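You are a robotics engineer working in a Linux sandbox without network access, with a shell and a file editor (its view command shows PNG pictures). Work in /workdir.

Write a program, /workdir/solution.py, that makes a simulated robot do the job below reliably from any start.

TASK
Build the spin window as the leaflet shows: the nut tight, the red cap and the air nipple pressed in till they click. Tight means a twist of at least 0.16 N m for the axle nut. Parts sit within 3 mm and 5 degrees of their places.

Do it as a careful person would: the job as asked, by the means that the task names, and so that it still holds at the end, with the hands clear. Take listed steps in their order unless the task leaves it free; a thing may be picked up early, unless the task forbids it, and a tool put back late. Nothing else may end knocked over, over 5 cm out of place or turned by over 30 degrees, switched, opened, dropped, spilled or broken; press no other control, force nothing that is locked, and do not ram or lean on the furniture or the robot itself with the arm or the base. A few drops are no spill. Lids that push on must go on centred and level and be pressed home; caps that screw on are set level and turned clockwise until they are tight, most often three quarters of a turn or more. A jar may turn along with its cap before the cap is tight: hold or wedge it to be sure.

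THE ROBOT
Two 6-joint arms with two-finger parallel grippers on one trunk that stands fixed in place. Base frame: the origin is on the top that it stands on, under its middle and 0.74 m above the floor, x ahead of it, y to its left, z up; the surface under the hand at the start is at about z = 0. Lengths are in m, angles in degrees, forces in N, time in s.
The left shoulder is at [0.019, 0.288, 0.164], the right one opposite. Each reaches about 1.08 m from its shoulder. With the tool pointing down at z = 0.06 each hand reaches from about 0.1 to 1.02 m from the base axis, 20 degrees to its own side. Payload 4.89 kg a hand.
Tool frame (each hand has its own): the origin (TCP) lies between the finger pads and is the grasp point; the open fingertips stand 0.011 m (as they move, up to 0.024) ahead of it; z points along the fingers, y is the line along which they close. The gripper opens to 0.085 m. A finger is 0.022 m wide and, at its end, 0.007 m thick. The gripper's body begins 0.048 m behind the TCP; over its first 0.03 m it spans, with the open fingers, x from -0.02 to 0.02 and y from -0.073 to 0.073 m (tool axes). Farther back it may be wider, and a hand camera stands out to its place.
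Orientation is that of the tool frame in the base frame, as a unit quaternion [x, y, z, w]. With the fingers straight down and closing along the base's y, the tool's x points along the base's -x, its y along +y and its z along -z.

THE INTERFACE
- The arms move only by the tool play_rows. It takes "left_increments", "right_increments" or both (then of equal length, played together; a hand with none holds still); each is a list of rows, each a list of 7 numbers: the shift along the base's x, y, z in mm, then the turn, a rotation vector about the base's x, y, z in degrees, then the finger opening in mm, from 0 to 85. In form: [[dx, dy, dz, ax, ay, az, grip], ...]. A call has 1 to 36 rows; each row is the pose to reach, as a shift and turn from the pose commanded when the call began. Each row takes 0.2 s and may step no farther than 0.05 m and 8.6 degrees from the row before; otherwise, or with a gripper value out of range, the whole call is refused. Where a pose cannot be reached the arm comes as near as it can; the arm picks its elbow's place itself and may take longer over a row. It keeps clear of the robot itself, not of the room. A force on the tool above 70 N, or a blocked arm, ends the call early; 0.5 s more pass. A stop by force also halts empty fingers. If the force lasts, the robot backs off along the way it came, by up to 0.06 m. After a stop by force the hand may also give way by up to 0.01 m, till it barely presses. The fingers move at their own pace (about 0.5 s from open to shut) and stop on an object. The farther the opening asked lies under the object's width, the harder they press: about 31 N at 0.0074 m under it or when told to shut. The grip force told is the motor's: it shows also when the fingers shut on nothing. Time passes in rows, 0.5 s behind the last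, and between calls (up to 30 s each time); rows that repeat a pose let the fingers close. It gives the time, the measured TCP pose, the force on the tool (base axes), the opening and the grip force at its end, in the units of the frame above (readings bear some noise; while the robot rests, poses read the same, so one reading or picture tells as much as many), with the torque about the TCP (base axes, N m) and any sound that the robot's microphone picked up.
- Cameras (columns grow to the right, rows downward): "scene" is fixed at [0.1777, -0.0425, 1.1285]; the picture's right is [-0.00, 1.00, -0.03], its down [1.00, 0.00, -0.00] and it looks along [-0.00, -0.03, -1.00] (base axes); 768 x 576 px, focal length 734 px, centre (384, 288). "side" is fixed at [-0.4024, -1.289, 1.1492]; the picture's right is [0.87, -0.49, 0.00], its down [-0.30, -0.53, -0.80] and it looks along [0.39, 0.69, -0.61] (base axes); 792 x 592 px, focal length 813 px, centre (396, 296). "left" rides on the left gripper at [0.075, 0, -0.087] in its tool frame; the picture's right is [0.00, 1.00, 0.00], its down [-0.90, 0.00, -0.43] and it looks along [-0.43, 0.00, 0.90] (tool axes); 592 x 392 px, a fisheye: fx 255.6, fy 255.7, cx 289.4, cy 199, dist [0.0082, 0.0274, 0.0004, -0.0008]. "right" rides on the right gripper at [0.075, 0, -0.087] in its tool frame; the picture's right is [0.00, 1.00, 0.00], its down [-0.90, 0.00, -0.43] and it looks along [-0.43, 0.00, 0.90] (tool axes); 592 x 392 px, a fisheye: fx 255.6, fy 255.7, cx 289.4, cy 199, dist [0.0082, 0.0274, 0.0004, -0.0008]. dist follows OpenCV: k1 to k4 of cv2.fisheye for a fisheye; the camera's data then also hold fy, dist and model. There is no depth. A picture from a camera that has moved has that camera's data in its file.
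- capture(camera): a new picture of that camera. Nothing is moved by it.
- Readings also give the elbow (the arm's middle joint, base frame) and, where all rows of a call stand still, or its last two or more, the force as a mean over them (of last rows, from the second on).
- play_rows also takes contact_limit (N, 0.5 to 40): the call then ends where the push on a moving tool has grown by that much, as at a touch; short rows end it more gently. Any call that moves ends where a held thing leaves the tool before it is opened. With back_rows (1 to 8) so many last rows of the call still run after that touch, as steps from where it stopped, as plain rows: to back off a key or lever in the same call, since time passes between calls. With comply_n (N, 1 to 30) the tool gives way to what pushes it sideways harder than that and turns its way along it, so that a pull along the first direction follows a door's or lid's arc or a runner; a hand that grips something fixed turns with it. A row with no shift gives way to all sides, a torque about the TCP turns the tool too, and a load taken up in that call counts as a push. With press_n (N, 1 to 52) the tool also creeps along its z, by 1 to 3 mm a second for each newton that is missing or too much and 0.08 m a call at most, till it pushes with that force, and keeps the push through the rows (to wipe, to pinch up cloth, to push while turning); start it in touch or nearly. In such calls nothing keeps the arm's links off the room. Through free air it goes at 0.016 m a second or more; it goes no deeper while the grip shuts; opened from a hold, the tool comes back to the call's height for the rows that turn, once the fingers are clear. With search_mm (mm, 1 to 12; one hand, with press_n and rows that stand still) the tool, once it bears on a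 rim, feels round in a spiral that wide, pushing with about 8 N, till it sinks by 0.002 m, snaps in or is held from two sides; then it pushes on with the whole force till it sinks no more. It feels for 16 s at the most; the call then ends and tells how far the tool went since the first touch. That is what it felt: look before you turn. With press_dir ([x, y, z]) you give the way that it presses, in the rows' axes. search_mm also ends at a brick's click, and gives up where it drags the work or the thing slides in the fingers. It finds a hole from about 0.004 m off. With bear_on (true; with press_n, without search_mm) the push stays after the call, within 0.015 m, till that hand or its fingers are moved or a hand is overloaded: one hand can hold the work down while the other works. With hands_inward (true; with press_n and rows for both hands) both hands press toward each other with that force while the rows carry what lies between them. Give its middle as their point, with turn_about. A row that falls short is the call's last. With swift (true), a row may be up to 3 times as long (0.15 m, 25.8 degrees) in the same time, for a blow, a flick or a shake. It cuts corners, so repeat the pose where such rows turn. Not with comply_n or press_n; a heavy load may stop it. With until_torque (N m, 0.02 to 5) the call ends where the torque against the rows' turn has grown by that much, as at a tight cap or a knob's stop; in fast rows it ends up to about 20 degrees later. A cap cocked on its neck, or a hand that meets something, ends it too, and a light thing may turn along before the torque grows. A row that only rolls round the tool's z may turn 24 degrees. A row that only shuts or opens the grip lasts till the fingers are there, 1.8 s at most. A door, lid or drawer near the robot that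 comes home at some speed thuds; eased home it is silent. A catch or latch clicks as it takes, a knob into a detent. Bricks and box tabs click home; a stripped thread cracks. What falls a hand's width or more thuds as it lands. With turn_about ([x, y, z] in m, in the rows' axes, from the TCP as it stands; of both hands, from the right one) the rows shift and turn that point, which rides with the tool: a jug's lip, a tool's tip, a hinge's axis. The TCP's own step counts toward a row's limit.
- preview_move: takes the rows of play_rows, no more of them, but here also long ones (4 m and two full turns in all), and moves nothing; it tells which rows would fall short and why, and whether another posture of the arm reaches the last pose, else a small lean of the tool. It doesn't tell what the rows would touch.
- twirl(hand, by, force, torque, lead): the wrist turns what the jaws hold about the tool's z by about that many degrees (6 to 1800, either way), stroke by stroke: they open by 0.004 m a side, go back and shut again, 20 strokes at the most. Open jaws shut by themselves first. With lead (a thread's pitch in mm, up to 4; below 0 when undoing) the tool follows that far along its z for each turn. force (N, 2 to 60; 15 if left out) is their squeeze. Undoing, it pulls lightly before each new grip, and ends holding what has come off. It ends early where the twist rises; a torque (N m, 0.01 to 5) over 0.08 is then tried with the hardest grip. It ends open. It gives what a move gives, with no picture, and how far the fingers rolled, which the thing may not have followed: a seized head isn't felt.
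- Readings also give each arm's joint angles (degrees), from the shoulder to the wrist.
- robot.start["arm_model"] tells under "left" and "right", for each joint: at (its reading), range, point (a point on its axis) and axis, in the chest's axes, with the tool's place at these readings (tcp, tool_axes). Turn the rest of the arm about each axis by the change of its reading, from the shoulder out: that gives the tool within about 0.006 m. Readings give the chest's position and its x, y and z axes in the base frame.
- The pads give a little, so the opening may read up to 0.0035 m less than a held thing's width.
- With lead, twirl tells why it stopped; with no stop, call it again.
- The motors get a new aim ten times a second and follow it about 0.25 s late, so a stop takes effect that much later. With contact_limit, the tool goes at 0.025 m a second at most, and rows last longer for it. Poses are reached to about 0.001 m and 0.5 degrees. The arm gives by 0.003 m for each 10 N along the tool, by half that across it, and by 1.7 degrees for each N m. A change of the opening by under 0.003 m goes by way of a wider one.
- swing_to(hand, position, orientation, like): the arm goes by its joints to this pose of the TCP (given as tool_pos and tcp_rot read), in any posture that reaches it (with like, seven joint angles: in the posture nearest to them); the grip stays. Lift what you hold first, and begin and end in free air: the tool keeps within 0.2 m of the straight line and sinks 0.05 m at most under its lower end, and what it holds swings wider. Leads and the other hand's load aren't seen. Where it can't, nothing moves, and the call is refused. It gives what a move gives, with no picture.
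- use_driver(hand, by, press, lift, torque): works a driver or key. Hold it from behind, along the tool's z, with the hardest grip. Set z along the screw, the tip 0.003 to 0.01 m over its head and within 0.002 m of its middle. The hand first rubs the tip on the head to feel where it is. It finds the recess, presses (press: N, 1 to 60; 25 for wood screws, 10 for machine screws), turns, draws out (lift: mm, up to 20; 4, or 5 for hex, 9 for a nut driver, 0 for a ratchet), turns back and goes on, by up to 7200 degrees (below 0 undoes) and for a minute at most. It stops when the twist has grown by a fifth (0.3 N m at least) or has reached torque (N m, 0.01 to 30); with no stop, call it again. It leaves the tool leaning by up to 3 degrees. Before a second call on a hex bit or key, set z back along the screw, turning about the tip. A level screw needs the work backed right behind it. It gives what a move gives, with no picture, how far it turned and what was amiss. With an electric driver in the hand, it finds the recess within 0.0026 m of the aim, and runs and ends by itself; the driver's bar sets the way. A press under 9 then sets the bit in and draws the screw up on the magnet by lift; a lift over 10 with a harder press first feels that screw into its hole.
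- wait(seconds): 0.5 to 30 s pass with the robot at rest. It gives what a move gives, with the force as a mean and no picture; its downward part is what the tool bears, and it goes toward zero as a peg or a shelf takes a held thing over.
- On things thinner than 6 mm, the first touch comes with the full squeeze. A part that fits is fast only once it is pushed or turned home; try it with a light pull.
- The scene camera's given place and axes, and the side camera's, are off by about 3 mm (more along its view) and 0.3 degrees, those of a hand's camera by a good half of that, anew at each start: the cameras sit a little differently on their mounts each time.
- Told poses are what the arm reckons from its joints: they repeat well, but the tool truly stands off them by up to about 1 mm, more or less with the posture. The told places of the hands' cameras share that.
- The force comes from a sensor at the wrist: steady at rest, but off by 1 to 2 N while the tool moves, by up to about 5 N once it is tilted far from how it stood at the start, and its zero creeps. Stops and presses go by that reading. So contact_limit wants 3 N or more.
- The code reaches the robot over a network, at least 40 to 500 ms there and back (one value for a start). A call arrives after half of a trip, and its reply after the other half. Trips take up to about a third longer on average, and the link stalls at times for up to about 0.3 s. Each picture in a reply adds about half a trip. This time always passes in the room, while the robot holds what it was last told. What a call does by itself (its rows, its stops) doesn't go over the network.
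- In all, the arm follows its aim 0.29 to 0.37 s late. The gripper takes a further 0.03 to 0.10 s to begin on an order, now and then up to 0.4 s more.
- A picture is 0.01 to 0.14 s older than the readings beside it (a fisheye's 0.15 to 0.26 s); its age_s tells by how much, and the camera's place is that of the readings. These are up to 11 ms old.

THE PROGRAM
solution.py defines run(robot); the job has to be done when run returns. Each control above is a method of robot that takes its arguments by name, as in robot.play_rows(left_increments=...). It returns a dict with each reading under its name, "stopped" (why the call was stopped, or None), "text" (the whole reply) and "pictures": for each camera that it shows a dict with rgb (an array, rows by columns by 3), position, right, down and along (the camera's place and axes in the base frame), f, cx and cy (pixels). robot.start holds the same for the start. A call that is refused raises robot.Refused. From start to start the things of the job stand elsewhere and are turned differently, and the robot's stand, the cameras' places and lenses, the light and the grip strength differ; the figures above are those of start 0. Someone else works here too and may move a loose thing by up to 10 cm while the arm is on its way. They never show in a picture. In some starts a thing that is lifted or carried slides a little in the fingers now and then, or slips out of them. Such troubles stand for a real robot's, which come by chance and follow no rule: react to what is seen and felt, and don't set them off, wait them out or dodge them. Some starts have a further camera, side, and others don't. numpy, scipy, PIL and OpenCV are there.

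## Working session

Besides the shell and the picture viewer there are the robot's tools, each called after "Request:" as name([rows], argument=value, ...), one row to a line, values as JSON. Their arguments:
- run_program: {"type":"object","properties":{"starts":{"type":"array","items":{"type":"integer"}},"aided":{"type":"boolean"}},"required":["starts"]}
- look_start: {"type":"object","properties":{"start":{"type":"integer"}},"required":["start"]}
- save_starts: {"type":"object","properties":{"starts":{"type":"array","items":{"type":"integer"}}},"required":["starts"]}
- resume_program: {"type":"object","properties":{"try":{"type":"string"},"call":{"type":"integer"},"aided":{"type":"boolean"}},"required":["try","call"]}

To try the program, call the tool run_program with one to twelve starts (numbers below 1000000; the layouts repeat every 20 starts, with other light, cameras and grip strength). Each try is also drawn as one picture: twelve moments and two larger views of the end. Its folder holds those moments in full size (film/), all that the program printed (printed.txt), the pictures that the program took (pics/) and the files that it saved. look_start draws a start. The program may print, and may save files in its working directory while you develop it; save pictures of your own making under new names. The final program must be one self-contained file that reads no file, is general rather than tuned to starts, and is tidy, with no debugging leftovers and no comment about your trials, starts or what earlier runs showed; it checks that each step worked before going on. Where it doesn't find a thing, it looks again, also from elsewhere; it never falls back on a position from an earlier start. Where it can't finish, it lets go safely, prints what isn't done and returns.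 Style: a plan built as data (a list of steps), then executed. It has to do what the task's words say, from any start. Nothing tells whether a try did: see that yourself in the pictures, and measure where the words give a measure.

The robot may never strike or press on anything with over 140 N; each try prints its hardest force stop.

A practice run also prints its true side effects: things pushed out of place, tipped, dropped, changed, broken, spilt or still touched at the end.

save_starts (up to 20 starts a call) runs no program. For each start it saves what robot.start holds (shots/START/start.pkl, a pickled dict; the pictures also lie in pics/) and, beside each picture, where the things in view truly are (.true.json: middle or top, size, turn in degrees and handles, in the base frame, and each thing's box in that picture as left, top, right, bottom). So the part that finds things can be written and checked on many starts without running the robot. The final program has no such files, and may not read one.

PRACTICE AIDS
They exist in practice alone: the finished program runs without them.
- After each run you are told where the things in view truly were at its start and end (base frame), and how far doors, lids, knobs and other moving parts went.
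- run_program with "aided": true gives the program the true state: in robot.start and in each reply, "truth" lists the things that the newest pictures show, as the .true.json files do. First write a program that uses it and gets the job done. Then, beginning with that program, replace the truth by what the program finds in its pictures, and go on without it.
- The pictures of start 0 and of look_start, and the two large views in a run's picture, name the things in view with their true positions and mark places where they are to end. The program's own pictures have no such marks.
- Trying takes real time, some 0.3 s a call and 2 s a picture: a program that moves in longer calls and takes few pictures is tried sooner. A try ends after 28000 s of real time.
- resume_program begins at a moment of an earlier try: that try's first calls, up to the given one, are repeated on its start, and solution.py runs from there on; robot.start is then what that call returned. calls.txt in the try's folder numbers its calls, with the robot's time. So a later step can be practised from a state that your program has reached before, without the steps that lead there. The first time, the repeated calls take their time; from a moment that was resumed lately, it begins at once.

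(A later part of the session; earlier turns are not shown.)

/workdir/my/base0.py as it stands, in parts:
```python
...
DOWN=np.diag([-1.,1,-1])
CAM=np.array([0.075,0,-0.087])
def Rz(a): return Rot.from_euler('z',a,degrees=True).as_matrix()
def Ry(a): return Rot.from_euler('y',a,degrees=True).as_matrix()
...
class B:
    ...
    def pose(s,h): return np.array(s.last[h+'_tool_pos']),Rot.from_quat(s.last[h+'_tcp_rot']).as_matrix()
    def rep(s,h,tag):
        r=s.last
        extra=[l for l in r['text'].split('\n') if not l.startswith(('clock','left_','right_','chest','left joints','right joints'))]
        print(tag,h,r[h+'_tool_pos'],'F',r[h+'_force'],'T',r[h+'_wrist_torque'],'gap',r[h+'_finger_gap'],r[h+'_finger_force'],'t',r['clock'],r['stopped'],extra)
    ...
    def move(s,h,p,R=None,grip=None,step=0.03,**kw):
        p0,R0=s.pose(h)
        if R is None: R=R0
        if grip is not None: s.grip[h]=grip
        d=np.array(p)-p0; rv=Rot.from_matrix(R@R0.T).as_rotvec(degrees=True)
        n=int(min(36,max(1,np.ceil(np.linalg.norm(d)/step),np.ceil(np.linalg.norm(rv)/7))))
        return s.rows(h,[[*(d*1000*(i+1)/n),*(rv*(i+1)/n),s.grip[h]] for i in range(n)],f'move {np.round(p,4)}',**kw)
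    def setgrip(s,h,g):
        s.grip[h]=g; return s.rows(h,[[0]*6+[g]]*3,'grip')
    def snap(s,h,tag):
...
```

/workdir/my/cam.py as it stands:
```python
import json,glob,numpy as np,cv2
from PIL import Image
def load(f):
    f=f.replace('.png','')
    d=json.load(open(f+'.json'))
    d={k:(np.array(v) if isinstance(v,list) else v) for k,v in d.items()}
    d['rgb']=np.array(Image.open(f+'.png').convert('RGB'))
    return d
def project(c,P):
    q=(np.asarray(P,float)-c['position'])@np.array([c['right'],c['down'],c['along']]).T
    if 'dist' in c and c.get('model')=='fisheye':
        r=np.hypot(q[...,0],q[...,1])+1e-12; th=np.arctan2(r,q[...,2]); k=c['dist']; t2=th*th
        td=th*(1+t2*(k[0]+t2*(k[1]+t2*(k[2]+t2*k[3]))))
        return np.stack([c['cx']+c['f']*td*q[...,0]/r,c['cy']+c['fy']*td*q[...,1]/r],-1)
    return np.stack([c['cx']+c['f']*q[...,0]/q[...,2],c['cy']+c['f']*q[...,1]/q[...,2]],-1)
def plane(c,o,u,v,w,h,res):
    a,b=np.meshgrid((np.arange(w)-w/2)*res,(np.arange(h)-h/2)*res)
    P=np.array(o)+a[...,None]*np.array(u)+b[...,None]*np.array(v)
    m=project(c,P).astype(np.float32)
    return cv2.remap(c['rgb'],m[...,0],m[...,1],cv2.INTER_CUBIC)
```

```bash
cd /workdir; d=$(ls -d runs/* | tail -1); ls $d | grep png | tr '\n' ' '; grep -v 'None \[\]' $d/printed.txt | cut -c1-400
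```

```text
film.png v001_housing_right.png v002_housing_right.png v003_housing_right.png v004_housing_right.png v005_housing_right.png v006_housing_right.png v007_housing_right.png v008_housing_right.png v009_housing_right.png v010_housing_right.png v011_housing_right.png v012_disc_right.png v013_disc_right.png v014_nut_right.png v015_nut_right.png v016_ring_right.png v017_ring_right.png v018_rotor_left.png v019_rotor_left.png v020_spacer_left.png v021_spacer_left.png v022_bearing_left.png v023_bearing_left.png v024_stator_left.png v025_stator_left.png v026_nipple_left.png v027_nipple_left.png move [ 0.183 -0.25   0.12 ] right [0.1828, -0.2466, 0.1197] F [0.1, -0.2, 0.2] T [0.04, 0.0, 0.03] gap 0.0852 0.1 t 68.4 None ["right hand out of reach, approached as far as the arm can: row 2 (row 2: the arm would meet the robot's body; short by 0.003 m and 0.0 degrees)"]
move [ 0.183 -0.25   0.06 ] right [0.1837, -0.2495, 0.0654] F [-0.2, -0.5, 0.2] T [0.07, -0.05, 0.02] gap 0.0852 0.0 t 69.5 None ["right hand out of reach, approached as far as the arm can: row 2 (row 2: the arm would meet the robot's body; short by 0.005 m and 0.0 degrees)"]
move [ 0.183 -0.25   0.12 ] right [0.183, -0.2496, 0.0874] F [-0.1, -0.4, -0.2] T [0.05, 0.01, 0.01] gap 0.0852 0.0 t 72.0 None ["right hand out of reach, approached as far as the arm can: row 1 (row 1: the arm would meet the robot's body; short by 0.005 m and 0.0 degrees)"]
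move [ 0.33 -0.4   0.12] right [0.183, -0.2496, 0.0873] F [-0.2, 0.0, -0.3] T [-0.01, 0.0, 0.02] gap 0.0852 0.0 t 73.0 None ["right hand out of reach, approached as far as the arm can: row 1 (row 1: the arm would meet the robot's body; short by 0.011 m and 7.0 degrees)"]
move [ 0.33 -0.46  0.08] right [0.183, -0.2496, 0.0873] F [-0.1, -0.1, -0.2] T [0.02, -0.01, 0.02] gap 0.0852 0.0 t 75.4 None ["right hand out of reach, approached as far as the arm can: row 1 (row 1: the arm would meet the robot's body; short by 0.02 m and 7.0 degrees)"]
move [ 0.4 -0.5  0.3] right [0.183, -0.2496, 0.0873] F [-0.1, 0.2, -0.1] T [-0.03, 0.01, 0.01] gap 0.0852 0.1 t 77.8 None ["right hand out of reach, approached as far as the arm can: row 1 (row 1: the arm would meet the robot's body; short by 0.028 m and 6.0 degrees)"]
move [0.089 0.082 0.12 ] left [0.1033, 0.0823, 0.12] F [0.8, 0.6, -0.8] T [-0.08, 0.11, 0.01] gap 0.0852 0.1 t 124.2 None ['left hand out of reach, approached as far as the arm can: row 18 (row 18: joint 6 at its end (1 is at the shoulder); short by 0.004 m and 7.0 degrees)']
move [0.089 0.082 0.06 ] left [0.0986, 0.0837, 0.0898] F [0.4, -0.3, -0.4] T [0.06, 0.05, 0.0] gap 0.0852 0.0 t 125.4 None ['left hand out of reach, approached as far as the arm can: row 2 (row 2: joint 6 at its end (1 is at the shoulder); short by 0.011 m and 1.0 degrees)']
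move [0.089 0.082 0.12 ] left [0.0951, 0.0839, 0.1048] F [0.0, -0.5, -0.8] T [0.07, -0.01, -0.01] gap 0.0852 0.0 t 128.0 None ['left hand out of reach, approached as far as the arm can: row 2 (row 2: joint 6 at its end (1 is at the shoulder); short by 0.016 m and 0.0 degrees)']
move [ 0.062 -0.061  0.12 ] left [0.0953, 0.0828, 0.1046] F [0.8, -0.1, -0.7] T [0.0, 0.12, -0.02] gap 0.0852 0.1 t 129.0 None ['left hand out of reach, approached as far as the arm can: row 1 (row 1: joint 6 at its end (1 is at the shoulder); short by 0.029 m and 7.0 degrees)']
move [ 0.062 -0.061  0.062] left [0.0951, 0.0762, 0.1025] F [1.4, 0.6, -0.4] T [-0.09, 0.19, 0.01] gap 0.0852 0.1 t 130.0 None ['left hand out of reach, approached as far as the arm can: row 1 (row 1: joint 6 at its end (1 is at the shoulder); short by 0.018 m and 1.0 degrees)']
move [ 0.062 -0.061  0.12 ] left [0.0954, 0.0679, 0.1032] F [0.6, 1.1, -0.4] T [-0.16, 0.09, -0.02] gap 0.0852 0.1 t 132.4 None ['left hand out of reach, approached as far as the arm can: row 1 (row 1: joint 6 at its end (1 is at the shoulder); short by 0.021 m and 1.0 degrees)']
move [ 0.088 -0.076  0.12 ] left [0.0964, 0.0672, 0.1045] F [0.6, 0.3, -0.6] T [-0.05, 0.07, 0.01] gap 0.0852 0.1 t 133.4 None ['left hand out of reach, approached as far as the arm can: row 1 (row 1: joint 6 at its end (1 is at the shoulder); short by 0.023 m and 6.0 degrees)']
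move [ 0.088 -0.076  0.062] left [0.0972, 0.0588, 0.1012] F [0.6, 1.2, -0.3] T [-0.16, 0.08, 0.02] gap 0.0852 0.1 t 134.4 None ['left hand out of reach, approached as far as the arm can: row 1 (row 1: joint 6 at its end (1 is at the shoulder); short by 0.021 m and 0.0 degrees)']
move [ 0.088 -0.076  0.12 ] left [0.0984, 0.0499, 0.1027] F [0.3, 0.4, -0.2] T [-0.05, 0.04, 0.0] gap 0.0852 0.1 t 136.9 None ['left hand out of reach, approached as far as the arm can: row 1 (row 1: joint 6 at its end (1 is at the shoulder); short by 0.019 m and 0.0 degrees)']
real 148.73268699645996
................................................................................................................................................................................................................................................................................................................................................................................................................
```

```bash
cd /workdir && cat >> my/cam.py <<'E'
def zoom(c,P,half,n=400,up=(0,0,1)):
    """virtual pinhole view centred on P, +-half metres at P"""
    P=np.array(P,float); a=P-c['position']; a/=np.linalg.norm(a)
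    r=np.cross(a,up)
    if np.linalg.norm(r)<0.05: r=c['right']-a*(a@c['right'])
    r/=np.linalg.norm(r); d=np.cross(a,r)
    return plane(c,P,r,d,n,n,2*half/n)
def grid(ims,cols):
    h=max(i.shape[0] for i in ims); w=max(i.shape[1] for i in ims)
    rows=(len(ims)+cols-1)//cols; out=np.zeros((rows*h,cols*w,3),np.uint8)
    for k,i in enumerate(ims): out[k//cols*h:k//cols*h+i.shape[0],k%cols*w:k%cols*w+i.shape[1]]=i
    return out
def save(a,f='/workdir/my/o.png'): Image.fromarray(a).save(f)
E
python3 -c "
import sys; sys.path.insert(0,'my')
from cam import *
L=lambda n: load(glob.glob(f'runs/004_start0/v{n:03d}*.png')[0])
ims=[zoom(L(9),[0.296,-0.028,0.045],0.04),zoom(L(10),[0.296,-0.028,0.05],0.04),zoom(L(11),[0.2,-0.05,0.03],0.04),zoom(L(12),[0.319,-0.247,0.022],0.06),
zoom(L(14),[0.183,-0.2,0.024],0.03),zoom(L(11),[0.183,-0.2,0.024],0.03),zoom(L(18),[0.295,0.363,0.027],0.045),zoom(L(19),[0.295,0.363,0.035],0.045),
zoom(L(20),[0.255,0.125,0.02],0.025),zoom(L(22),[0.185,0.125,0.018],0.025),zoom(L(24),[0.089,0.082,0.007],0.035),zoom(L(24),[0.062,-0.061,0.021],0.03)]
save(grid(ims,4))
"
```

```text
(no output)
```

View /workdir/my/o.png

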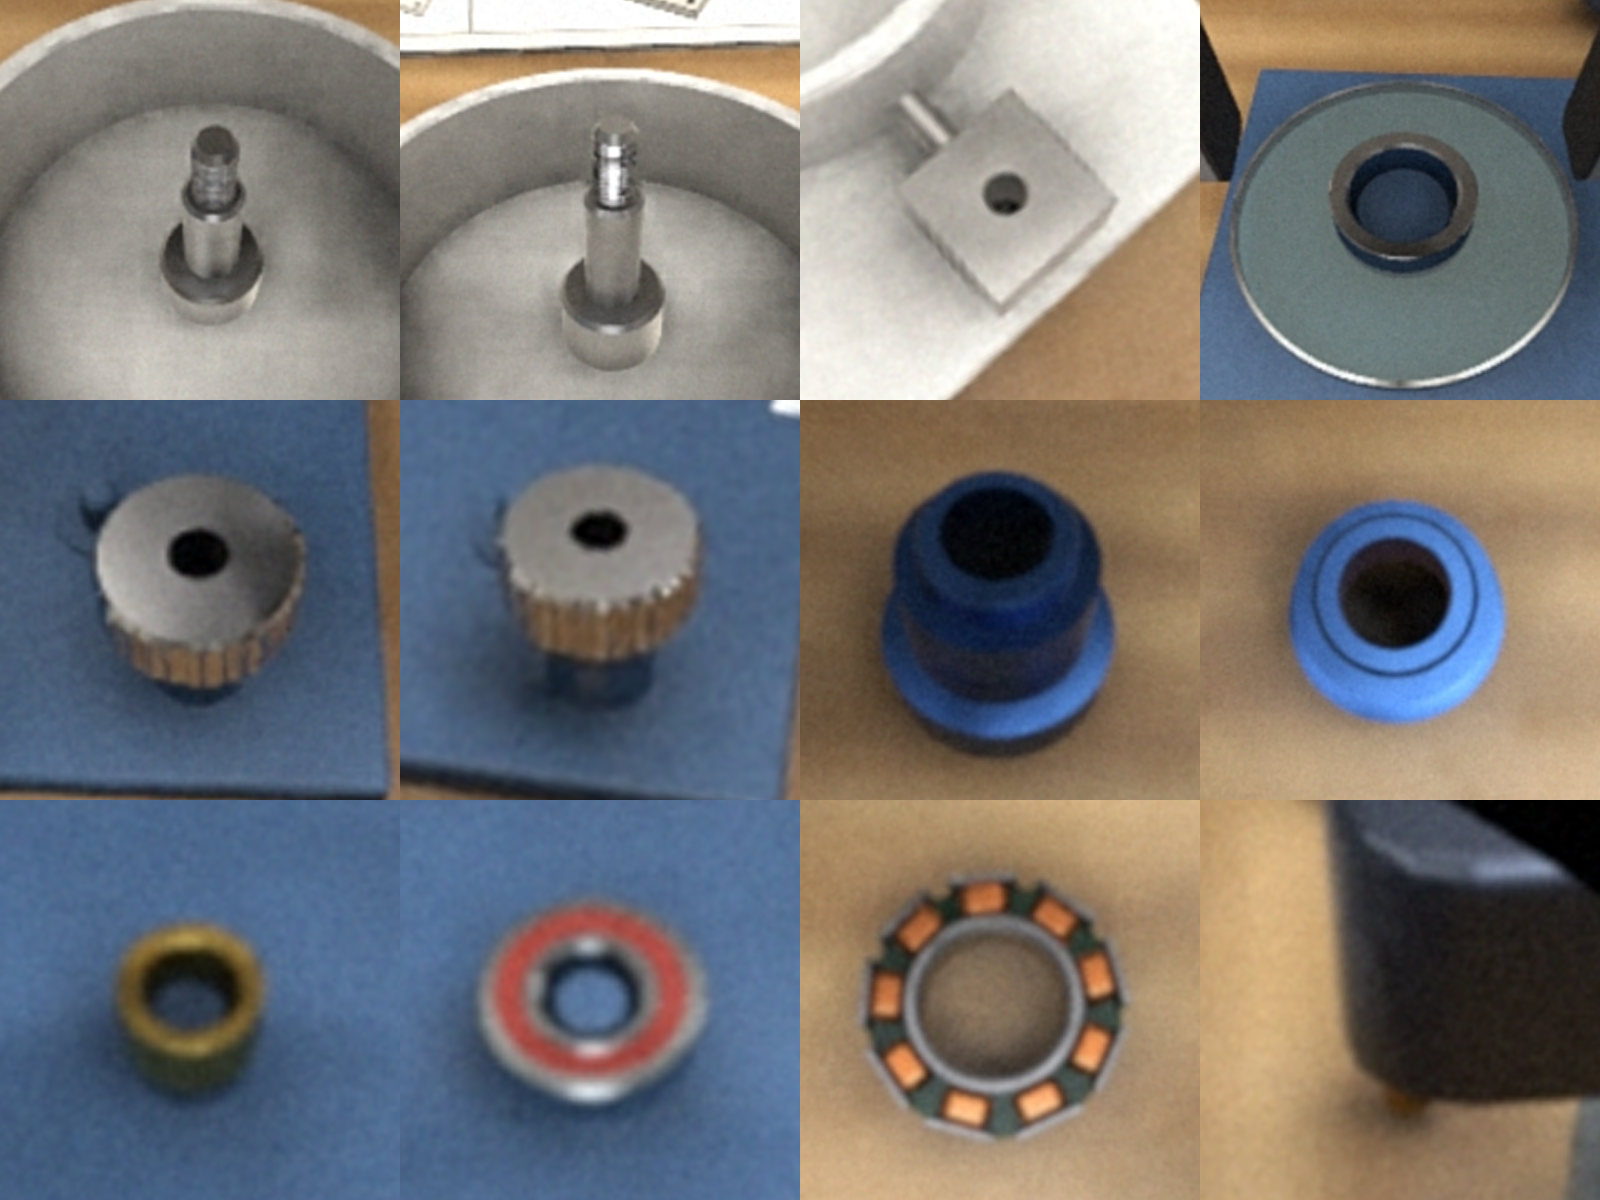

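```bash
cd /workdir && cat > my/hm.py <<'E'
import sys; sys.path.insert(0,'my')
from cam import *
from scipy.spatial.transform import Rotation as Rot
L=lambda n: load(glob.glob(f'runs/004_start0/v{n:03d}*.png')[0])
Y=Rot.from_euler('z',-167,degrees=True).as_matrix(); c=np.array([0.272,-0.034,0])
ims=[]
for z in (0.010,0.034,0.05):
    a=np.mean([plane(L(n),c+[0,0,z],Y[:,0],-Y[:,1],840,640,0.00025) for n in (2,3,4,6,7)],0).astype(np.uint8)
    for k in range(-10,11): cv2.line(a,(420+k*40,0),(420+k*40,10),(255,0,0)); cv2.line(a,(0,320+k*40),(10,320+k*40),(255,0,0))
    ims.append(a)
ims.append(plane(L(11),c+[0,0,0.01],Y[:,0],-Y[:,1],840,640,0.00025))
save(grid(ims,2))
for n in (2,3,4,6,18,20,25):
    v=L(n); h='right' if n<18 else 'left'; p=np.array(v['reading'][h+'_tool_pos']); R=Rot.from_quat(v['reading'][h+'_tcp_rot']).as_matrix()
    print(R.T@(v['position']-p),R.T@v['along'],R.T@v['right'])
print(v['position'],v['along'])
E
python3 my/hm.py
```

```text
[ 0.07442625 -0.00042625 -0.08695005] [-0.42989514 -0.00190486  0.90285959] [-9.98798002e-04  9.99998798e-01  1.60199760e-03]
[ 0.07510741 -0.00075765 -0.08670694] [-0.43009627 -0.00107066  0.90276796] [-1.17486475e-03  1.00002544e+00  6.31338472e-04]
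[ 0.07570266 -0.00068358 -0.0867    ] [-4.29379304e-01  4.16314410e-04  9.03200000e-01] [-0.00167553  1.00002332 -0.0012    ]
[ 0.07428685  0.00025163 -0.0869    ] [-4.30421454e-01 -3.34992984e-04  9.02600000e-01] [-1.52581820e-03  1.00000568e+00 -3.00000000e-04]
[ 7.54000492e-02  5.08000492e-05 -8.71000000e-02] [-0.42999774 -0.00156     0.9029    ] [-0.0015    0.999999  0.001   ]
[ 0.07533104  0.00029668 -0.08695083] [-0.42951617 -0.00095674  0.90306082] [6.02515557e-04 1.00002719e+00 1.20679748e-03]
[ 7.43444867e-02 -1.87954646e-05 -8.72091563e-02] [-4.28418079e-01 -5.19114672e-04  9.03504184e-01] [-1.39151268e-03  1.00004186e+00 -5.75346407e-05]
[0.1315 0.0172 0.1771] [-0.1942  0.3807 -0.904 ]
```

View /workdir/my/o.png

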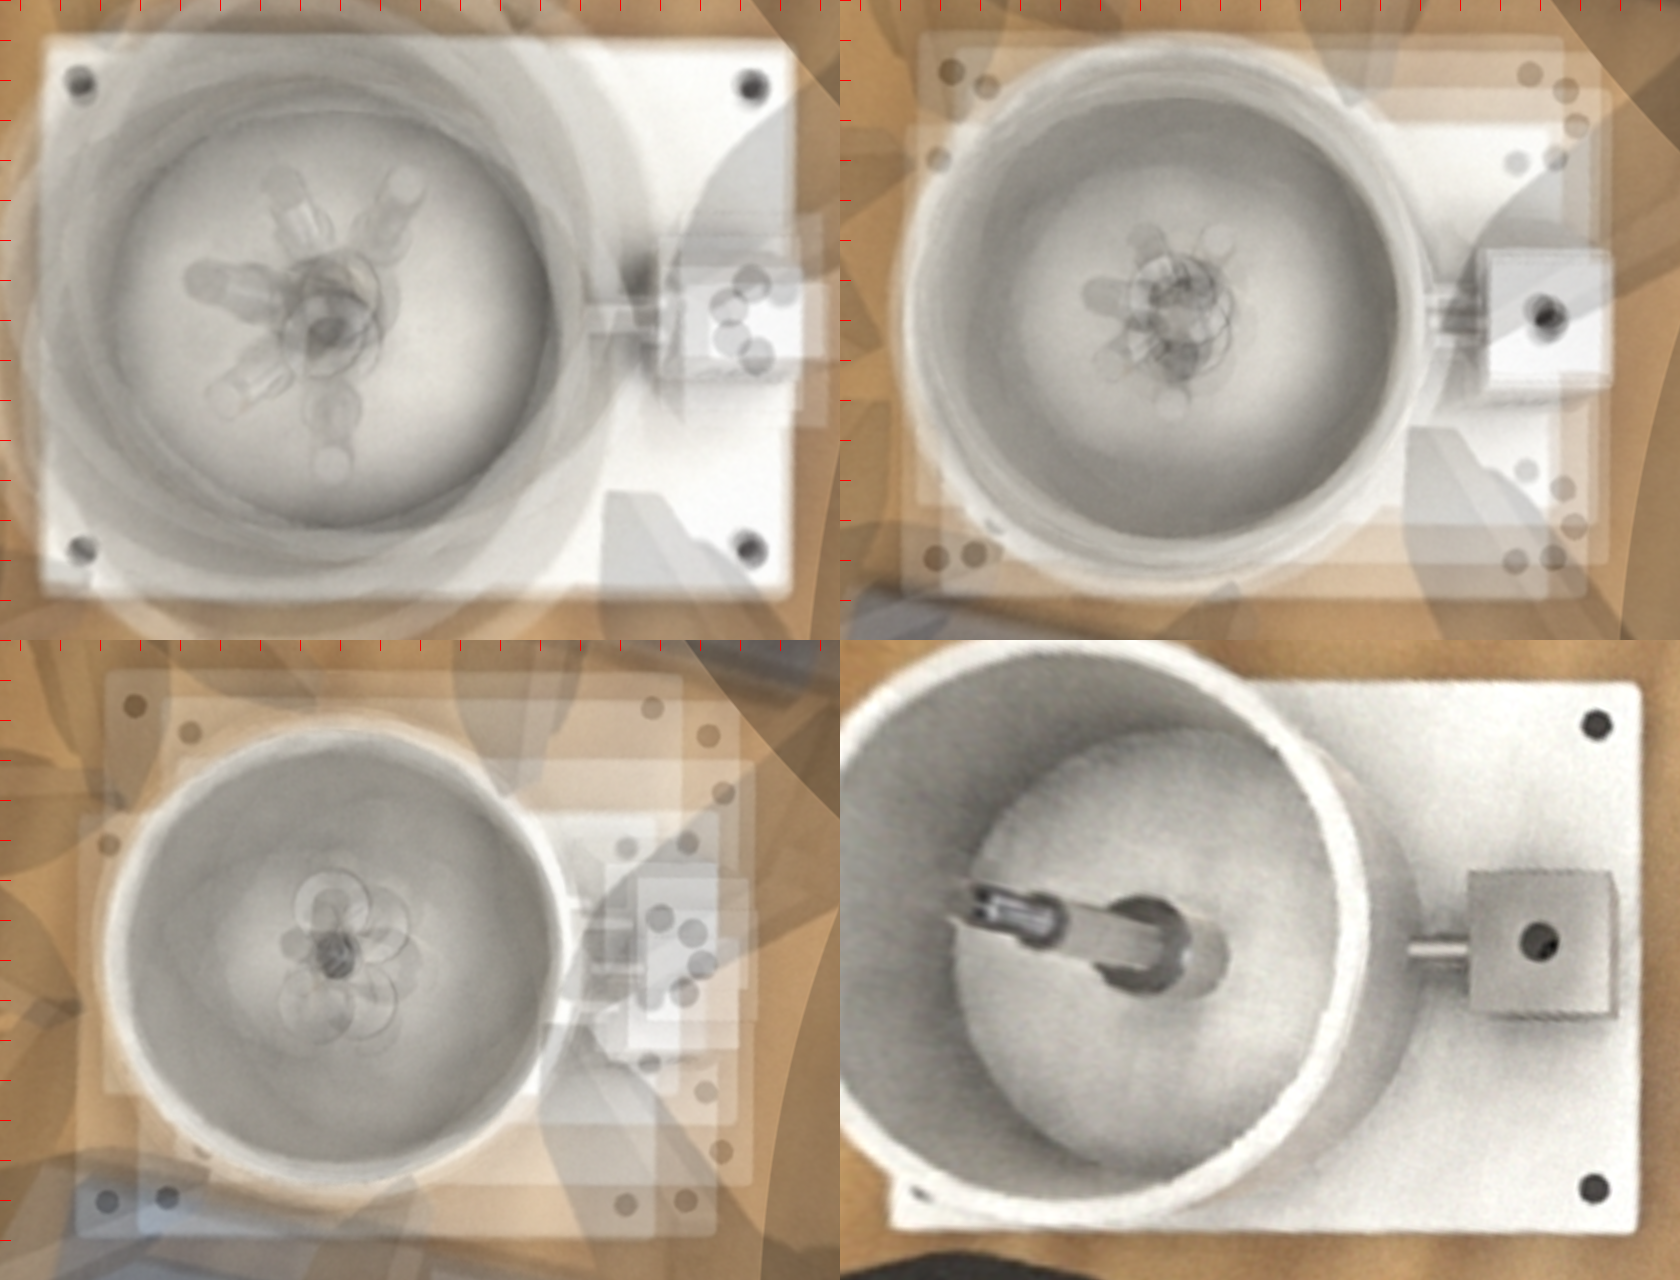

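```bash
cd /workdir && cat > my/hm2.py <<'E'
import sys; sys.path.insert(0,'my')
from cam import *
from scipy.spatial.transform import Rotation as Rot
from scipy.optimize import least_squares
from scipy import ndimage as ndi
np.set_printoptions(precision=2,suppress=True,linewidth=200)
L=lambda n: load(glob.glob(f'runs/004_start0/v{n:03d}*.png')[0])
Y=Rot.from_euler('z',-167,degrees=True).as_matrix(); c=np.array([0.272,-0.034,0])
for n in range(1,28,1):
    v=L(n); h='right' if n<18 else 'left'; p=np.array(v['reading'][h+'_tool_pos']); R=Rot.from_quat(v['reading'][h+'_tcp_rot']).as_matrix()
    print(n,(v['position']-p-R@[0.075,0,-0.087])*1000,end=' ')
print()
H=np.array([[.083,.058,.01],[.083,-.058,.01],[-.083,.058,.01],[-.083,-.058,.01],[0.072,0,0.036]])
obs=[];V={}
for n in range(1,16):
    v=V[n]=L(n)
    for k,hh in enumerate(H):
        P=c+Y@hh; a=plane(v,P,[1,0,0],[0,1,0],80,80,0.0002).mean(2)
        lo,hi=np.percentile(a,3),np.percentile(a,65)
        if hi<100 or lo>0.5*hi: continue
        lab,m=ndi.label(a<(lo+hi)/2)
        l=lab[40,40]
        if l==0: continue
        m=lab==l; d=2*np.sqrt(m.sum()/np.pi)*0.2
        yy,xx=np.nonzero(m); ev=np.linalg.eigvalsh(np.cov(xx,yy))
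        if ev[0]/ev[1]<0.85 or m[0].any() or m[-1].any() or m[:,0].any() or m[:,-1].any(): continue
        Q=P+[(xx.mean()-40)*.0002,(yy.mean()-40)*.0002,0]
        obs.append((n,k,project(v,Q),d))
print([(n,k,round(d,1)) for n,k,u,d in obs])
C0=np.array([[0,1,0],[-0.9028,0,-0.43],[-0.43,0,0.9028]]).T
for mode in ('cam','tool'):
  for intr in (0,1,2):
    def res(x):
        out=[]
        for n,k,u,d in obs:
            v=V[n]
            if mode=='cam': C=np.array([v['right'],v['down'],v['along']]).T; p=v['position']
            else:
                R=Rot.from_quat(v['reading']['right_tcp_rot']).as_matrix(); C=R@C0; p=np.array(v['reading']['right_tool_pos'])+R@[0.075,0,-0.087]
            p=p+C@C0.T@x[:3]/1000; C=C@Rot.from_rotvec(x[3:6],degrees=True).as_matrix()
            w=dict(v,position=p,right=C[:,0],down=C[:,1],along=C[:,2])
            if intr: w['f']*=1+x[21]/100; w['fy']*=1+x[21]/100
            if intr>1: w['cx']+=x[22]; w['cy']+=x[23]
            out+=list(project(w,c+Y@(H[k]+x[6+3*k:9+3*k]/1000))-u)
        return np.r_[out,x*0.01]
    s=least_squares(res,np.zeros(24))
    print(mode,intr,np.sqrt(np.mean(s.fun[:-24]**2)),s.x[:6],s.x[21:]); print((H*1000+s.x[6:21].reshape(5,3)).ravel())
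E
python3 my/hm2.py
```

```text
1 [ 0.57 -0.33 -0.25] 2 [ 0.57 -0.43 -0.05] 3 [ 0.51 -0.57 -0.29] 4 [ 0.8  -0.57 -0.3 ] 5 [ 0.7 -0.4 -0.2] 6 [ 0.65 -0.39 -0.1 ] 7 [ 0.81 -0.16 -0.31] 8 [ 0.6  -0.48  0.  ] 9 [ 0.49 -0.33 -0.48] 10 [ 0.96 -0.49 -0.44] 11 [ 0.72 -0.65 -0.05] 12 [ 0.78 -0.5  -0.45] 13 [ 0.47 -0.55 -0.15] 14 [ 0.99 -0.38 -0.31] 15 [ 0.66 -0.4  -0.3 ] 16 [ 0.56 -0.5  -0.4 ] 17 [ 0.56 -0.5  -0.4 ] 18 [-0.4   0.05  0.1 ] 19 [-0.4   0.55  0.  ] 20 [-0.33  0.3  -0.05] 21 [-0.4   0.05 -0.1 ] 22 [-0.35  0.45  0.1 ] 23 [-0.23  0.42  0.45] 24 [-0.35  0.37 -0.1 ] 25 [-0.26  0.6   0.21] 26 [0.07 0.36 0.13] 27 [-0.08  0.01  0.14] 
[(1, 0, np.float64(7.3)), (1, 1, np.float64(7.5)), (1, 2, np.float64(6.9)), (1, 3, np.float64(7.0)), (1, 4, np.float64(8.0)), (2, 0, np.float64(7.5)), (2, 1, np.float64(7.7)), (2, 4, np.float64(8.2)), (3, 0, np.float64(7.7)), (3, 1, np.float64(7.4)), (3, 2, np.float64(7.4)), (3, 4, np.float64(8.1)), (4, 0, np.float64(7.5)), (4, 2, np.float64(7.5)), (5, 0, np.float64(7.6)), (5, 1, np.float64(7.6)), (5, 4, np.float64(8.2)), (6, 0, np.float64(7.4)), (6, 1, np.float64(7.6)), (6, 3, np.float64(7.5)), (6, 4, np.float64(8.1)), (7, 0, np.float64(7.2)), (7, 1, np.float64(7.4)), (7, 2, np.float64(7.4)), (7, 3, np.float64(7.5)), (8, 0, np.float64(7.6)), (8, 1, np.float64(7.6)), (8, 4, np.float64(8.2)), (11, 0, np.float64(7.5)), (11, 1, np.float64(7.5)), (11, 4, np.float64(8.2)), (12, 0, np.float64(7.6)), (12, 2, np.float64(7.2)), (13, 2, np.float64(7.3)), (14, 0, np.float64(7.7))]
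cam 0 0.0879064629758944 [ 0.04  0.13 -0.62 -0.28  0.23  0.11] [0. 0. 0.]
[ 82.95  58.17   9.97  82.28 -57.91   9.93 -84.94  59.06  10.24 -85.58 -56.96  10.36  72.65   0.19  31.59]
cam 1 0.08565548302298605 [ 0.13  0.14 -0.46 -0.26  0.23  0.11] [0.16 0.   0.  ]
[ 82.93  58.16   9.52  82.27 -57.91   9.48 -84.97  59.06   9.7  -85.6  -56.95   9.82  72.66   0.19  31.16]
cam 2 0.07260683021086556 [ 0.22  0.03  0.97  0.04 -0.01  0.07] [-0.04 -1.2  -1.66]
[ 82.93  58.17   8.73  82.3  -57.91   8.65 -85.02  59.05   8.79 -85.61 -57.01   8.85  72.72   0.21  30.18]
tool 0 0.1416808095445334 [ 0.13  0.37 -7.06 -0.29  0.15  0.19] [0. 0. 0.]
[ 83.54  57.26  16.63  82.8  -58.74  16.59 -84.54  58.3   16.8  -85.24 -57.61  16.58  73.23  -0.67  38.24]
tool 1 0.14114674347953013 [ 0.07  0.36 -7.03 -0.3   0.15  0.19] [-0.1  0.   0. ]
[ 83.55  57.26  16.79  82.81 -58.75  16.73 -84.53  58.3   17.   -85.23 -57.61  16.77  73.23  -0.66  38.37]
tool 2 0.13115978852146165 [ 0.1   0.11 -6.66 -0.21 -0.21  0.16] [-0.15 -1.86 -0.48]
[ 83.56  57.26  16.57  82.81 -58.77  16.52 -84.56  58.27  16.69 -85.2  -57.65  16.53  73.26  -0.64  38.12]
```

```bash
cd /workdir && cat >> my/base0.py <<'E'
import builtins,re
def print(*a):
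    with open('log.txt','a') as f: builtins.print(*a,file=f)
BASE={'left':np.array([0.06,0.42]),'right':np.array([0.06,-0.42])}
SIDE={'left':-1,'right':1}
def wrap(a): return (a+180)%360-180
def pan(h,p):
    d=np.array(p[:2])-BASE[h]; r=np.linalg.norm(d)
    return np.degrees(np.arctan2(d[1],d[0])-SIDE[h]*np.arcsin(min(1,0.127/r)))
def yaw_of(R):
    M=R@DOWN.T; return np.degrees(np.arctan2(M[1,0]-M[0,1],M[0,0]+M[1,1]))
def preview(b,h,poses,g=85):
    p0,R0=b.pose(h)
    rows=[[float(x) for x in [*((np.array(p)-p0)*1000),*Rot.from_matrix(R@R0.T).as_rotvec(degrees=True),g]] for p,R in poses]
    return b.r.preview_move(**{h+'_increments':rows})['text']
E
cat my/base0.py > solution.py; cat >> solution.py <<'E'
def run(robot):
    b=B(robot); t0=time.time()
    b.move('left',[0.5,0.5,0.3])
    b.move('right',[0.42,-0.42,0.25])
    for z in (0.02,0.06,0.12,0.18,0.25,0.33):
        out=[]
        for rel in range(-150,151,30):
            ps=[]
            for f in (0.5,1): ps.append(([0.42,-0.42,z],Rz(pan('right',[0.42,-0.42])+rel*f)@DOWN))
            rs=np.arange(0.33,0.135,-0.006)
            for r in rs:
                p=[0.06+r,-0.42,z]; ps.append((p,Rz(pan('right',p)+rel)@DOWN))
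            t=preview(b,'right',ps)
            m=re.search(r'short: row (\d+)',t)
            out.append(int(rs[int(m.group(1))-3]*1000) if m else 0)
        print(z,out,t[:300])
    print('real',time.time()-t0)
    b.move('right',[0.3,-0.05,0.2])
    for z in (0.02,0.12,0.2):
      for y in (-0.14,-0.1,-0.06,0,0.06,0.1,0.14):
        out=[]
        for yaw in (-90,-45,0,45,90,135,180):
            ps=[([0.3,y,z],Rz(yaw*f)@DOWN) for f in (0.5,1)]
            xs=np.arange(0.26,0.0,-0.008)
            ps+=[([x,y,z],Rz(yaw)@DOWN) for x in xs]
            t=preview(b,'right',ps,40)
            m=re.search(r'short: row (\d+)',t)
            out.append((int(xs[int(m.group(1))-3]*1000)*(-1 if 'joint' in t else 1)) if m else 0)
        print(z,y,out)
    print(preview(b,'right',[([0.3,0,0.2],DOWN)]))
    print(preview(b,'right',[([0.5,0.45,0.3],DOWN)]))
    print('real',time.time()-t0)
E
```

```text
(no output)
```

Request:
run_program(starts=[23], aided=true)

```text
start 23: the program ran to its end; ended at 47 s after 218 calls; force stops 0; side effects: none; picture: runs/005_start23/film.png
truly, at the start (base frame, m): window housing middle [0.334, -0.104, 0.036], turned -94.0 degrees; motor stator middle [0.393, 0.196, 0.015], turned -104.0 degrees; ball bearing middle [0.288, 0.078, 0.018], turned -93.0 degrees; bearing spacer middle [0.358, 0.074, 0.02], turned -93.0 degrees; ball bearing middle [0.291, 0.141, 0.018], turned -93.0 degrees; rotor middle [0.139, 0.14, 0.027], turned -59.0 degrees; glass disc middle [0.388, -0.293, 0.022], turned -89.0 degrees; guard ring middle [0.371, -0.496, 0.02], turned -96.0 degrees; axle nut middle [0.276, -0.249, 0.024], turned -108.0 degrees; hub cap middle [0.463, -0.108, 0.009], turned 135.0 degrees; air nipple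 middle [0.217, -0.102, 0.021], turned 23.0 degrees; blue t-shirt middle [0.619, -0.493, 0.044], its own corners (two of the hem, then the upper outer ends) [[0.618, -0.37, 0.002], [0.626, -0.512, 0.001], [0.523, -0.391, 0.001], [0.676, -0.421, 0.001]], the middle of its top edge [0.585, -0.629, 0.005], 13% lying open; leaflet middle [0.638, -0.068, 0.133], turned -94.0 degrees; grey t-shirt middle [0.614, 0.302, 0.054], its own corners (two of the hem, then the upper outer ends) [[0.585, 0.214, 0.002], [0.603, 0.262, 0.001], [0.675, 0.199, 0.017], [0.657, 0.23, 0.005]], the middle of its top edge [0.619, 0.332, 0.098], 10% lying open; glass board middle [0.339, -0.371, 0.01], turned -89.0 degrees; motor board middle [0.361, 0.134, 0.011], turned -93.0 degrees
truly, at the end (base frame, m): window housing middle [0.334, -0.104, 0.036], turned -94.0 degrees; motor stator middle [0.393, 0.196, 0.015], turned -104.0 degrees; ball bearing middle [0.288, 0.078, 0.018], turned -93.0 degrees; bearing spacer middle [0.358, 0.074, 0.02], turned -93.0 degrees; ball bearing middle [0.291, 0.141, 0.018], turned -93.0 degrees; rotor middle [0.139, 0.14, 0.027], turned -59.0 degrees; glass disc middle [0.388, -0.293, 0.022], turned -89.0 degrees; guard ring middle [0.371, -0.496, 0.02], turned -96.0 degrees; axle nut middle [0.276, -0.249, 0.024], turned -108.0 degrees; hub cap middle [0.463, -0.108, 0.009], turned 135.0 degrees; air nipple middle [0.217, -0.102, 0.021], turned 23.0 degrees; motor board middle [0.361, 0.134, 0.011], turned -93.0 degrees; grey t-shirt middle [0.614, 0.302, 0.054], its own corners (two of the hem, then the upper outer ends) [[0.585, 0.214, 0.002], [0.603, 0.262, 0.001], [0.675, 0.199, 0.017], [0.657, 0.23, 0.005]], the middle of its top edge [0.619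, 0.332, 0.098], 10% lying open; leaflet middle [0.638, -0.068, 0.133], turned -94.0 degrees; glass board middle [0.339, -0.371, 0.01], turned -89.0 degrees
```

```bash
cd /workdir; d=$(ls -d runs/* | tail -1); cat $d/log.txt | cut -c1-420
```

```text
move [0.5 0.5 0.3] left [0.4997, 0.4996, 0.3004] F [0.5, -0.3, -0.3] T [0.03, 0.08, 0.01] gap 0.0852 0.1 t 3.5 None []
move [ 0.42 -0.42  0.25] right [0.4202, -0.4206, 0.2496] F [0.2, 0.6, 0.0] T [-0.08, 0.03, 0.01] gap 0.0852 0.0 t 5.1 None []
0.02 [251, 251, 251, 251, 251, 251, 245, 245, 251, 251, 251] right hand would fall short: row 16, 17, 18, 19, 20, 21, 22, 23, 24, 25, 26, 27, 28, 29, 30, 31, 32, 33, 34, 35 (row 16: the arm would meet the robot's body; short by 0.004 m and 0.0 degrees; no clear posture reaches the last pose from here)
0.06 [251, 209, 209, 209, 215, 221, 209, 209, 209, 209, 209] right hand would fall short: row 23, 24, 25, 26, 27, 28, 29, 30, 31, 32, 33, 34, 35 (row 23: the arm would meet the robot's body; short by 0.007 m and 1.0 degrees; no clear posture reaches the last pose from here)
0.12 [251, 203, 209, 197, 197, 203, 191, 203, 203, 197, 185] right hand would fall short: row 27, 28, 29, 30, 31, 32, 33, 34, 35 (row 27: the arm would meet the robot's body; short by 0.003 m and 1.0 degrees; no clear posture reaches the last pose from here; it does with the tool turned by [4.0, 30.0, 0.0] degrees about the base axes)
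0.18 [251, 185, 191, 185, 167, 161, 173, 185, 191, 185, 167] right hand would fall short: row 30, 31, 32, 33, 34, 35 (row 30: the arm would meet the robot's body; short by 0.007 m and 2.0 degrees; no clear posture reaches the last pose from here; it does with the tool turned by [-18.0, 24.0, 0.0] degrees about the base axes)
0.25 [251, 155, 155, 149, 149, 149, 149, 149, 155, 149, 149] right hand would fall short: row 33, 34, 35 (row 33: the arm would meet the robot's body; short by 0.003 m and 2.0 degrees; no clear posture reaches the last pose from here; it does with the tool turned by [-15.0, 2.0, 0.0] degrees about the base axes)
0.33 [251, 149, 149, 149, 149, 149, 143, 143, 143, 143, 143] right hand would fall short: row 34, 35 (row 34: the arm would meet the robot's body; short by 0.008 m and 5.0 degrees; another posture of the arm reaches the last pose)
real 49.16629076004028
move [ 0.3  -0.05  0.2 ] right [0.2989, -0.0489, 0.2007] F [-0.2, 0.1, -0.3] T [-0.01, -0.03, 0.0] gap 0.0852 0.2 t 20.5 None []
0.02 -0.14 [0, 0, 0, 0, 0, 0, -3]
0.02 -0.1 [27, 0, 35, 0, 0, 0, -3]
0.02 -0.06 [67, 83, 59, 91, 67, 51, -3]
0.02 0 [107, 83, 99, 83, 107, 83, -3]
0.02 0.06 [75, 91, 59, 83, 67, 91, -3]
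0.02 0.1 [35, 43, 35, 35, 35, 43, -3]
0.02 0.14 [171, 35, 35, 35, 35, 35, -3]
0.12 -0.14 [0, 0, 0, 0, 0, 0, -3]
0.12 -0.1 [0, 0, 0, 0, 0, 0, -3]
0.12 -0.06 [0, 59, 19, 51, 3, 11, -3]
0.12 0 [75, 27, 75, 27, 75, 27, -3]
0.12 0.06 [3, 51, 19, 59, 0, 51, -3]
0.12 0.1 [3, 3, 3, 3, 3, 3, -3]
0.12 0.14 [187, 211, 139, 3, 3, 3, -3]
0.2 -0.14 [0, 0, 0, 0, 0, 0, -3]
0.2 -0.1 [0, 0, 0, 0, 0, 0, -3]
0.2 -0.06 [0, 43, 0, 27, 0, 0, -3]
0.2 0 [51, 3, 59, 11, 51, 11, -3]
0.2 0.06 [0, 35, 0, 35, 0, 35, -3]
0.2 0.1 [0, 0, 0, 0, 0, 0, -3]
0.2 0.14 [0, 0, 147, 0, 0, 0, -3]
every row is in reach
right hand would fall short: row 1 (row 1: joint 3 at its end (1 is at the shoulder); short by 0.13 m and 0.0 degrees; no clear posture reaches the last pose from here)
real 122.09049844741821
```

```bash
cd /workdir && cat >> my/base0.py <<'E'
def tip(w): return (11+(np.sqrt(57.15**2-(w/2-5.3)**2)-43.4)*0.96)/1000
OTHER={'left':'right','right':'left'}
PARK={'left':[0.35,0.35,0.25],'right':[0.35,-0.35,0.25]}
YAW={'left':-90,'right':90}
def short(ts): return [(t['name'],t['centre'],t['foot_top_z'],t['yaw'],t['tilt']) for t in ts]
E
cat my/base0.py > solution.py; cat >> solution.py <<'E'
def run(robot):
    b=B(robot); t0=time.time()
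    T={}
    for t in robot.start['truth']: T.setdefault(t['name'],[]).append(t)
    hc=np.array(T['window housing'][0]['centre']); hy=T['window housing'][0]['yaw']
    ax=hc+Rz(hy)@[-0.020,0,0]
    for h in PARK: b.move(h,PARK[h],Rz(YAW[h])@DOWN)
    for w in (85,60,45,28,5):
        b.move('left',[0.35,0.35,0.035],grip=w)
        b.move('left',[0.35,0.35,0.005],step=0.001,contact_limit=3)
        b.last=robot.wait(seconds=0.5); b.rep('left','touch')
    b.move('left',PARK['left'])
    def pick(h,name,w,tipz,off=(0,0,0)):
        t=T[name].pop(0); c=np.array(t['centre'])+off; z=t['foot_top_z'][0]+tipz+tip(w)
        print('=====',name)
        b.move(h,[c[0],c[1],0.15],Rz(YAW[h])@DOWN,grip=min(85,w+16))
        b.move(h,[c[0],c[1],z+0.02]); b.move(h,[c[0],c[1],z],step=0.01)
        b.snap(h,'pre'+name.split()[-1]); b.setgrip(h,max(0,w-8)); b.snap(h,'grip'+name.split()[-1])
        b.move(h,[c[0],c[1],0.2])
    def show(h,name,dist=0.16):
        o=OTHER[h]; P=np.array([0.33,0,0.22])
        b.move(h,P); b.snap(h,'held'+name.split()[-1])
        Ro=Rz(YAW[o])@Ry(-40)@DOWN; al=Ro@np.array([-0.43,0,0.903])
        for k,tilt in enumerate((25,65)):
            R=Rz(YAW[h])@Ry(-tilt)@DOWN
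            b.move(h,P-R[:,2]*0.025,R)
            if k==0: b.move(o,P-al*dist-Ro@CAM,Ro,grip=85)
            b.snap(o,'show'+name.split()[-1])
        b.move(o,PARK[o],Rz(YAW[o])@DOWN); b.move(h,P,Rz(YAW[h])@DOWN)
    def insert(h,name,w,tipz,z0,z1):
        o=tipz+tip(w)
        b.move(h,[ax[0],ax[1],0.085+o]); b.move(h,[ax[0],ax[1],z0+o]); b.snap(h,'over'+name.split()[-1])
        b.move(h,[ax[0],ax[1],z1+o],step=0.003,contact_limit=4)
        b.last=robot.wait(seconds=0.5); b.rep(h,'wait')
        b.rows(h,[[0]*6+[b.grip[h]]]*5,'search',press_n=10,search_mm=3)
        r=b.snap(h,'in'+name.split()[-1]); print(short(t for t in r['truth'] if t['name'] in (name,'window housing')))
        b.setgrip(h,w+5); b.move(h,[ax[0],ax[1],0.13]); b.setgrip(h,85)
        r=b.snap(h,'done'+name.split()[-1]); print(short(t for t in r['truth'] if t['name'] in (name,'window housing')))
    for h,name,w,tipz,z0,z1 in [('left','motor stator',46,0.006,0.04,0.005),('left','ball bearing',28,0.001,0.078,0.02),('left','bearing spacer',18,0.002,0.078,0.02),
        ('left','ball bearing',28,0.001,0.078,0.02),('left','rotor',42,0.03,0.078,0.005),('right','glass disc',44,0.007,0.078,0.04)]:
        if h=='right': b.move('left',PARK['left'])
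        pick(h,name,w,tipz); 
        if name!='ball bearing': show(h,name,0.2 if name=='glass disc' else 0.17)
        insert(h,name,w,tipz,z0,z1)
    print('real',time.time()-t0)
E
```

```text
(no output)
```

Request:
run_program(starts=[3], aided=true)

```text
start 3: the program ran to its end; ended at 327 s after 205 calls; force stops 0; side effects: none; picture: runs/006_start3/film.png
truly, at the start (base frame, m): window housing middle [0.334, -0.104, 0.036], turned -94.0 degrees; motor stator middle [0.393, 0.196, 0.015], turned -104.0 degrees; ball bearing middle [0.288, 0.078, 0.018], turned -93.0 degrees; bearing spacer middle [0.358, 0.074, 0.02], turned -93.0 degrees; ball bearing middle [0.291, 0.141, 0.018], turned -93.0 degrees; rotor middle [0.139, 0.14, 0.027], turned -59.0 degrees; glass disc middle [0.388, -0.293, 0.022], turned -89.0 degrees; guard ring middle [0.371, -0.496, 0.02], turned -96.0 degrees; axle nut middle [0.276, -0.249, 0.024], turned -108.0 degrees; hub cap middle [0.463, -0.108, 0.009], turned 135.0 degrees; air nipple middle [0.217, -0.102, 0.021], turned 23.0 degrees; blue t-shirt middle [0.619, -0.493, 0.044], its own corners (two of the hem, then the upper outer ends) [[0.618, -0.37, 0.002], [0.626, -0.512, 0.001], [0.523, -0.391, 0.001], [0.676, -0.421, 0.001]], the middle of its top edge [0.585, -0.629, 0.005], 13% lying open; leaflet middle [0.638, -0.068, 0.133], turned -94.0 degrees; glass board middle [0.339, -0.371, 0.01], turned -89.0 degrees; grey t-shirt middle [0.614, 0.302, 0.054], its own corners (two of the hem, then the upper outer ends) [[0.585, 0.214, 0.002], [0.603, 0.262, 0.001], [0.675, 0.199, 0.017], [0.657, 0.23, 0.005]], the middle of its top edge [0.619, 0.332, 0.098], 10% lying open; motor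 board middle [0.361, 0.134, 0.011], turned -93.0 degrees
truly, at the end (base frame, m): window housing middle [0.334, -0.104, 0.036], turned -94.0 degrees; motor stator middle [0.335, -0.084, 0.019], turned -105.0 degrees; ball bearing middle [0.336, -0.084, 0.032], turned -94.0 degrees; bearing spacer middle [0.336, -0.084, 0.042], turned -96.0 degrees; ball bearing middle [0.336, -0.084, 0.052], turned -91.0 degrees; rotor middle [0.335, -0.084, 0.04], turned -60.0 degrees; glass disc middle [0.334, -0.084, 0.066], turned -90.0 degrees; guard ring middle [0.371, -0.496, 0.02], turned -96.0 degrees; axle nut middle [0.276, -0.249, 0.024], turned -108.0 degrees; hub cap middle [0.463, -0.108, 0.009], turned 135.0 degrees; air nipple middle [0.217, -0.102, 0.021], turned 23.0 degrees; motor board middle [0.361, 0.134, 0.011], turned -94.0 degrees; leaflet middle [0.638, -0.068, 0.133], turned -94.0 degrees; glass board middle [0.339, -0.371, 0.01], turned -89.0 degrees; grey t-shirt middle [0.614, 0.302, 0.054], its own corners (two of the hem, then the upper outer ends) [[0.585, 0.214, 0.002], [0.603, 0.262, 0.001], [0.675, 0.199, 0.017], [0.657, 0.23, 0.005]], the middle of its top edge [0.619, 0.332, 0.098], 10% lying open
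```

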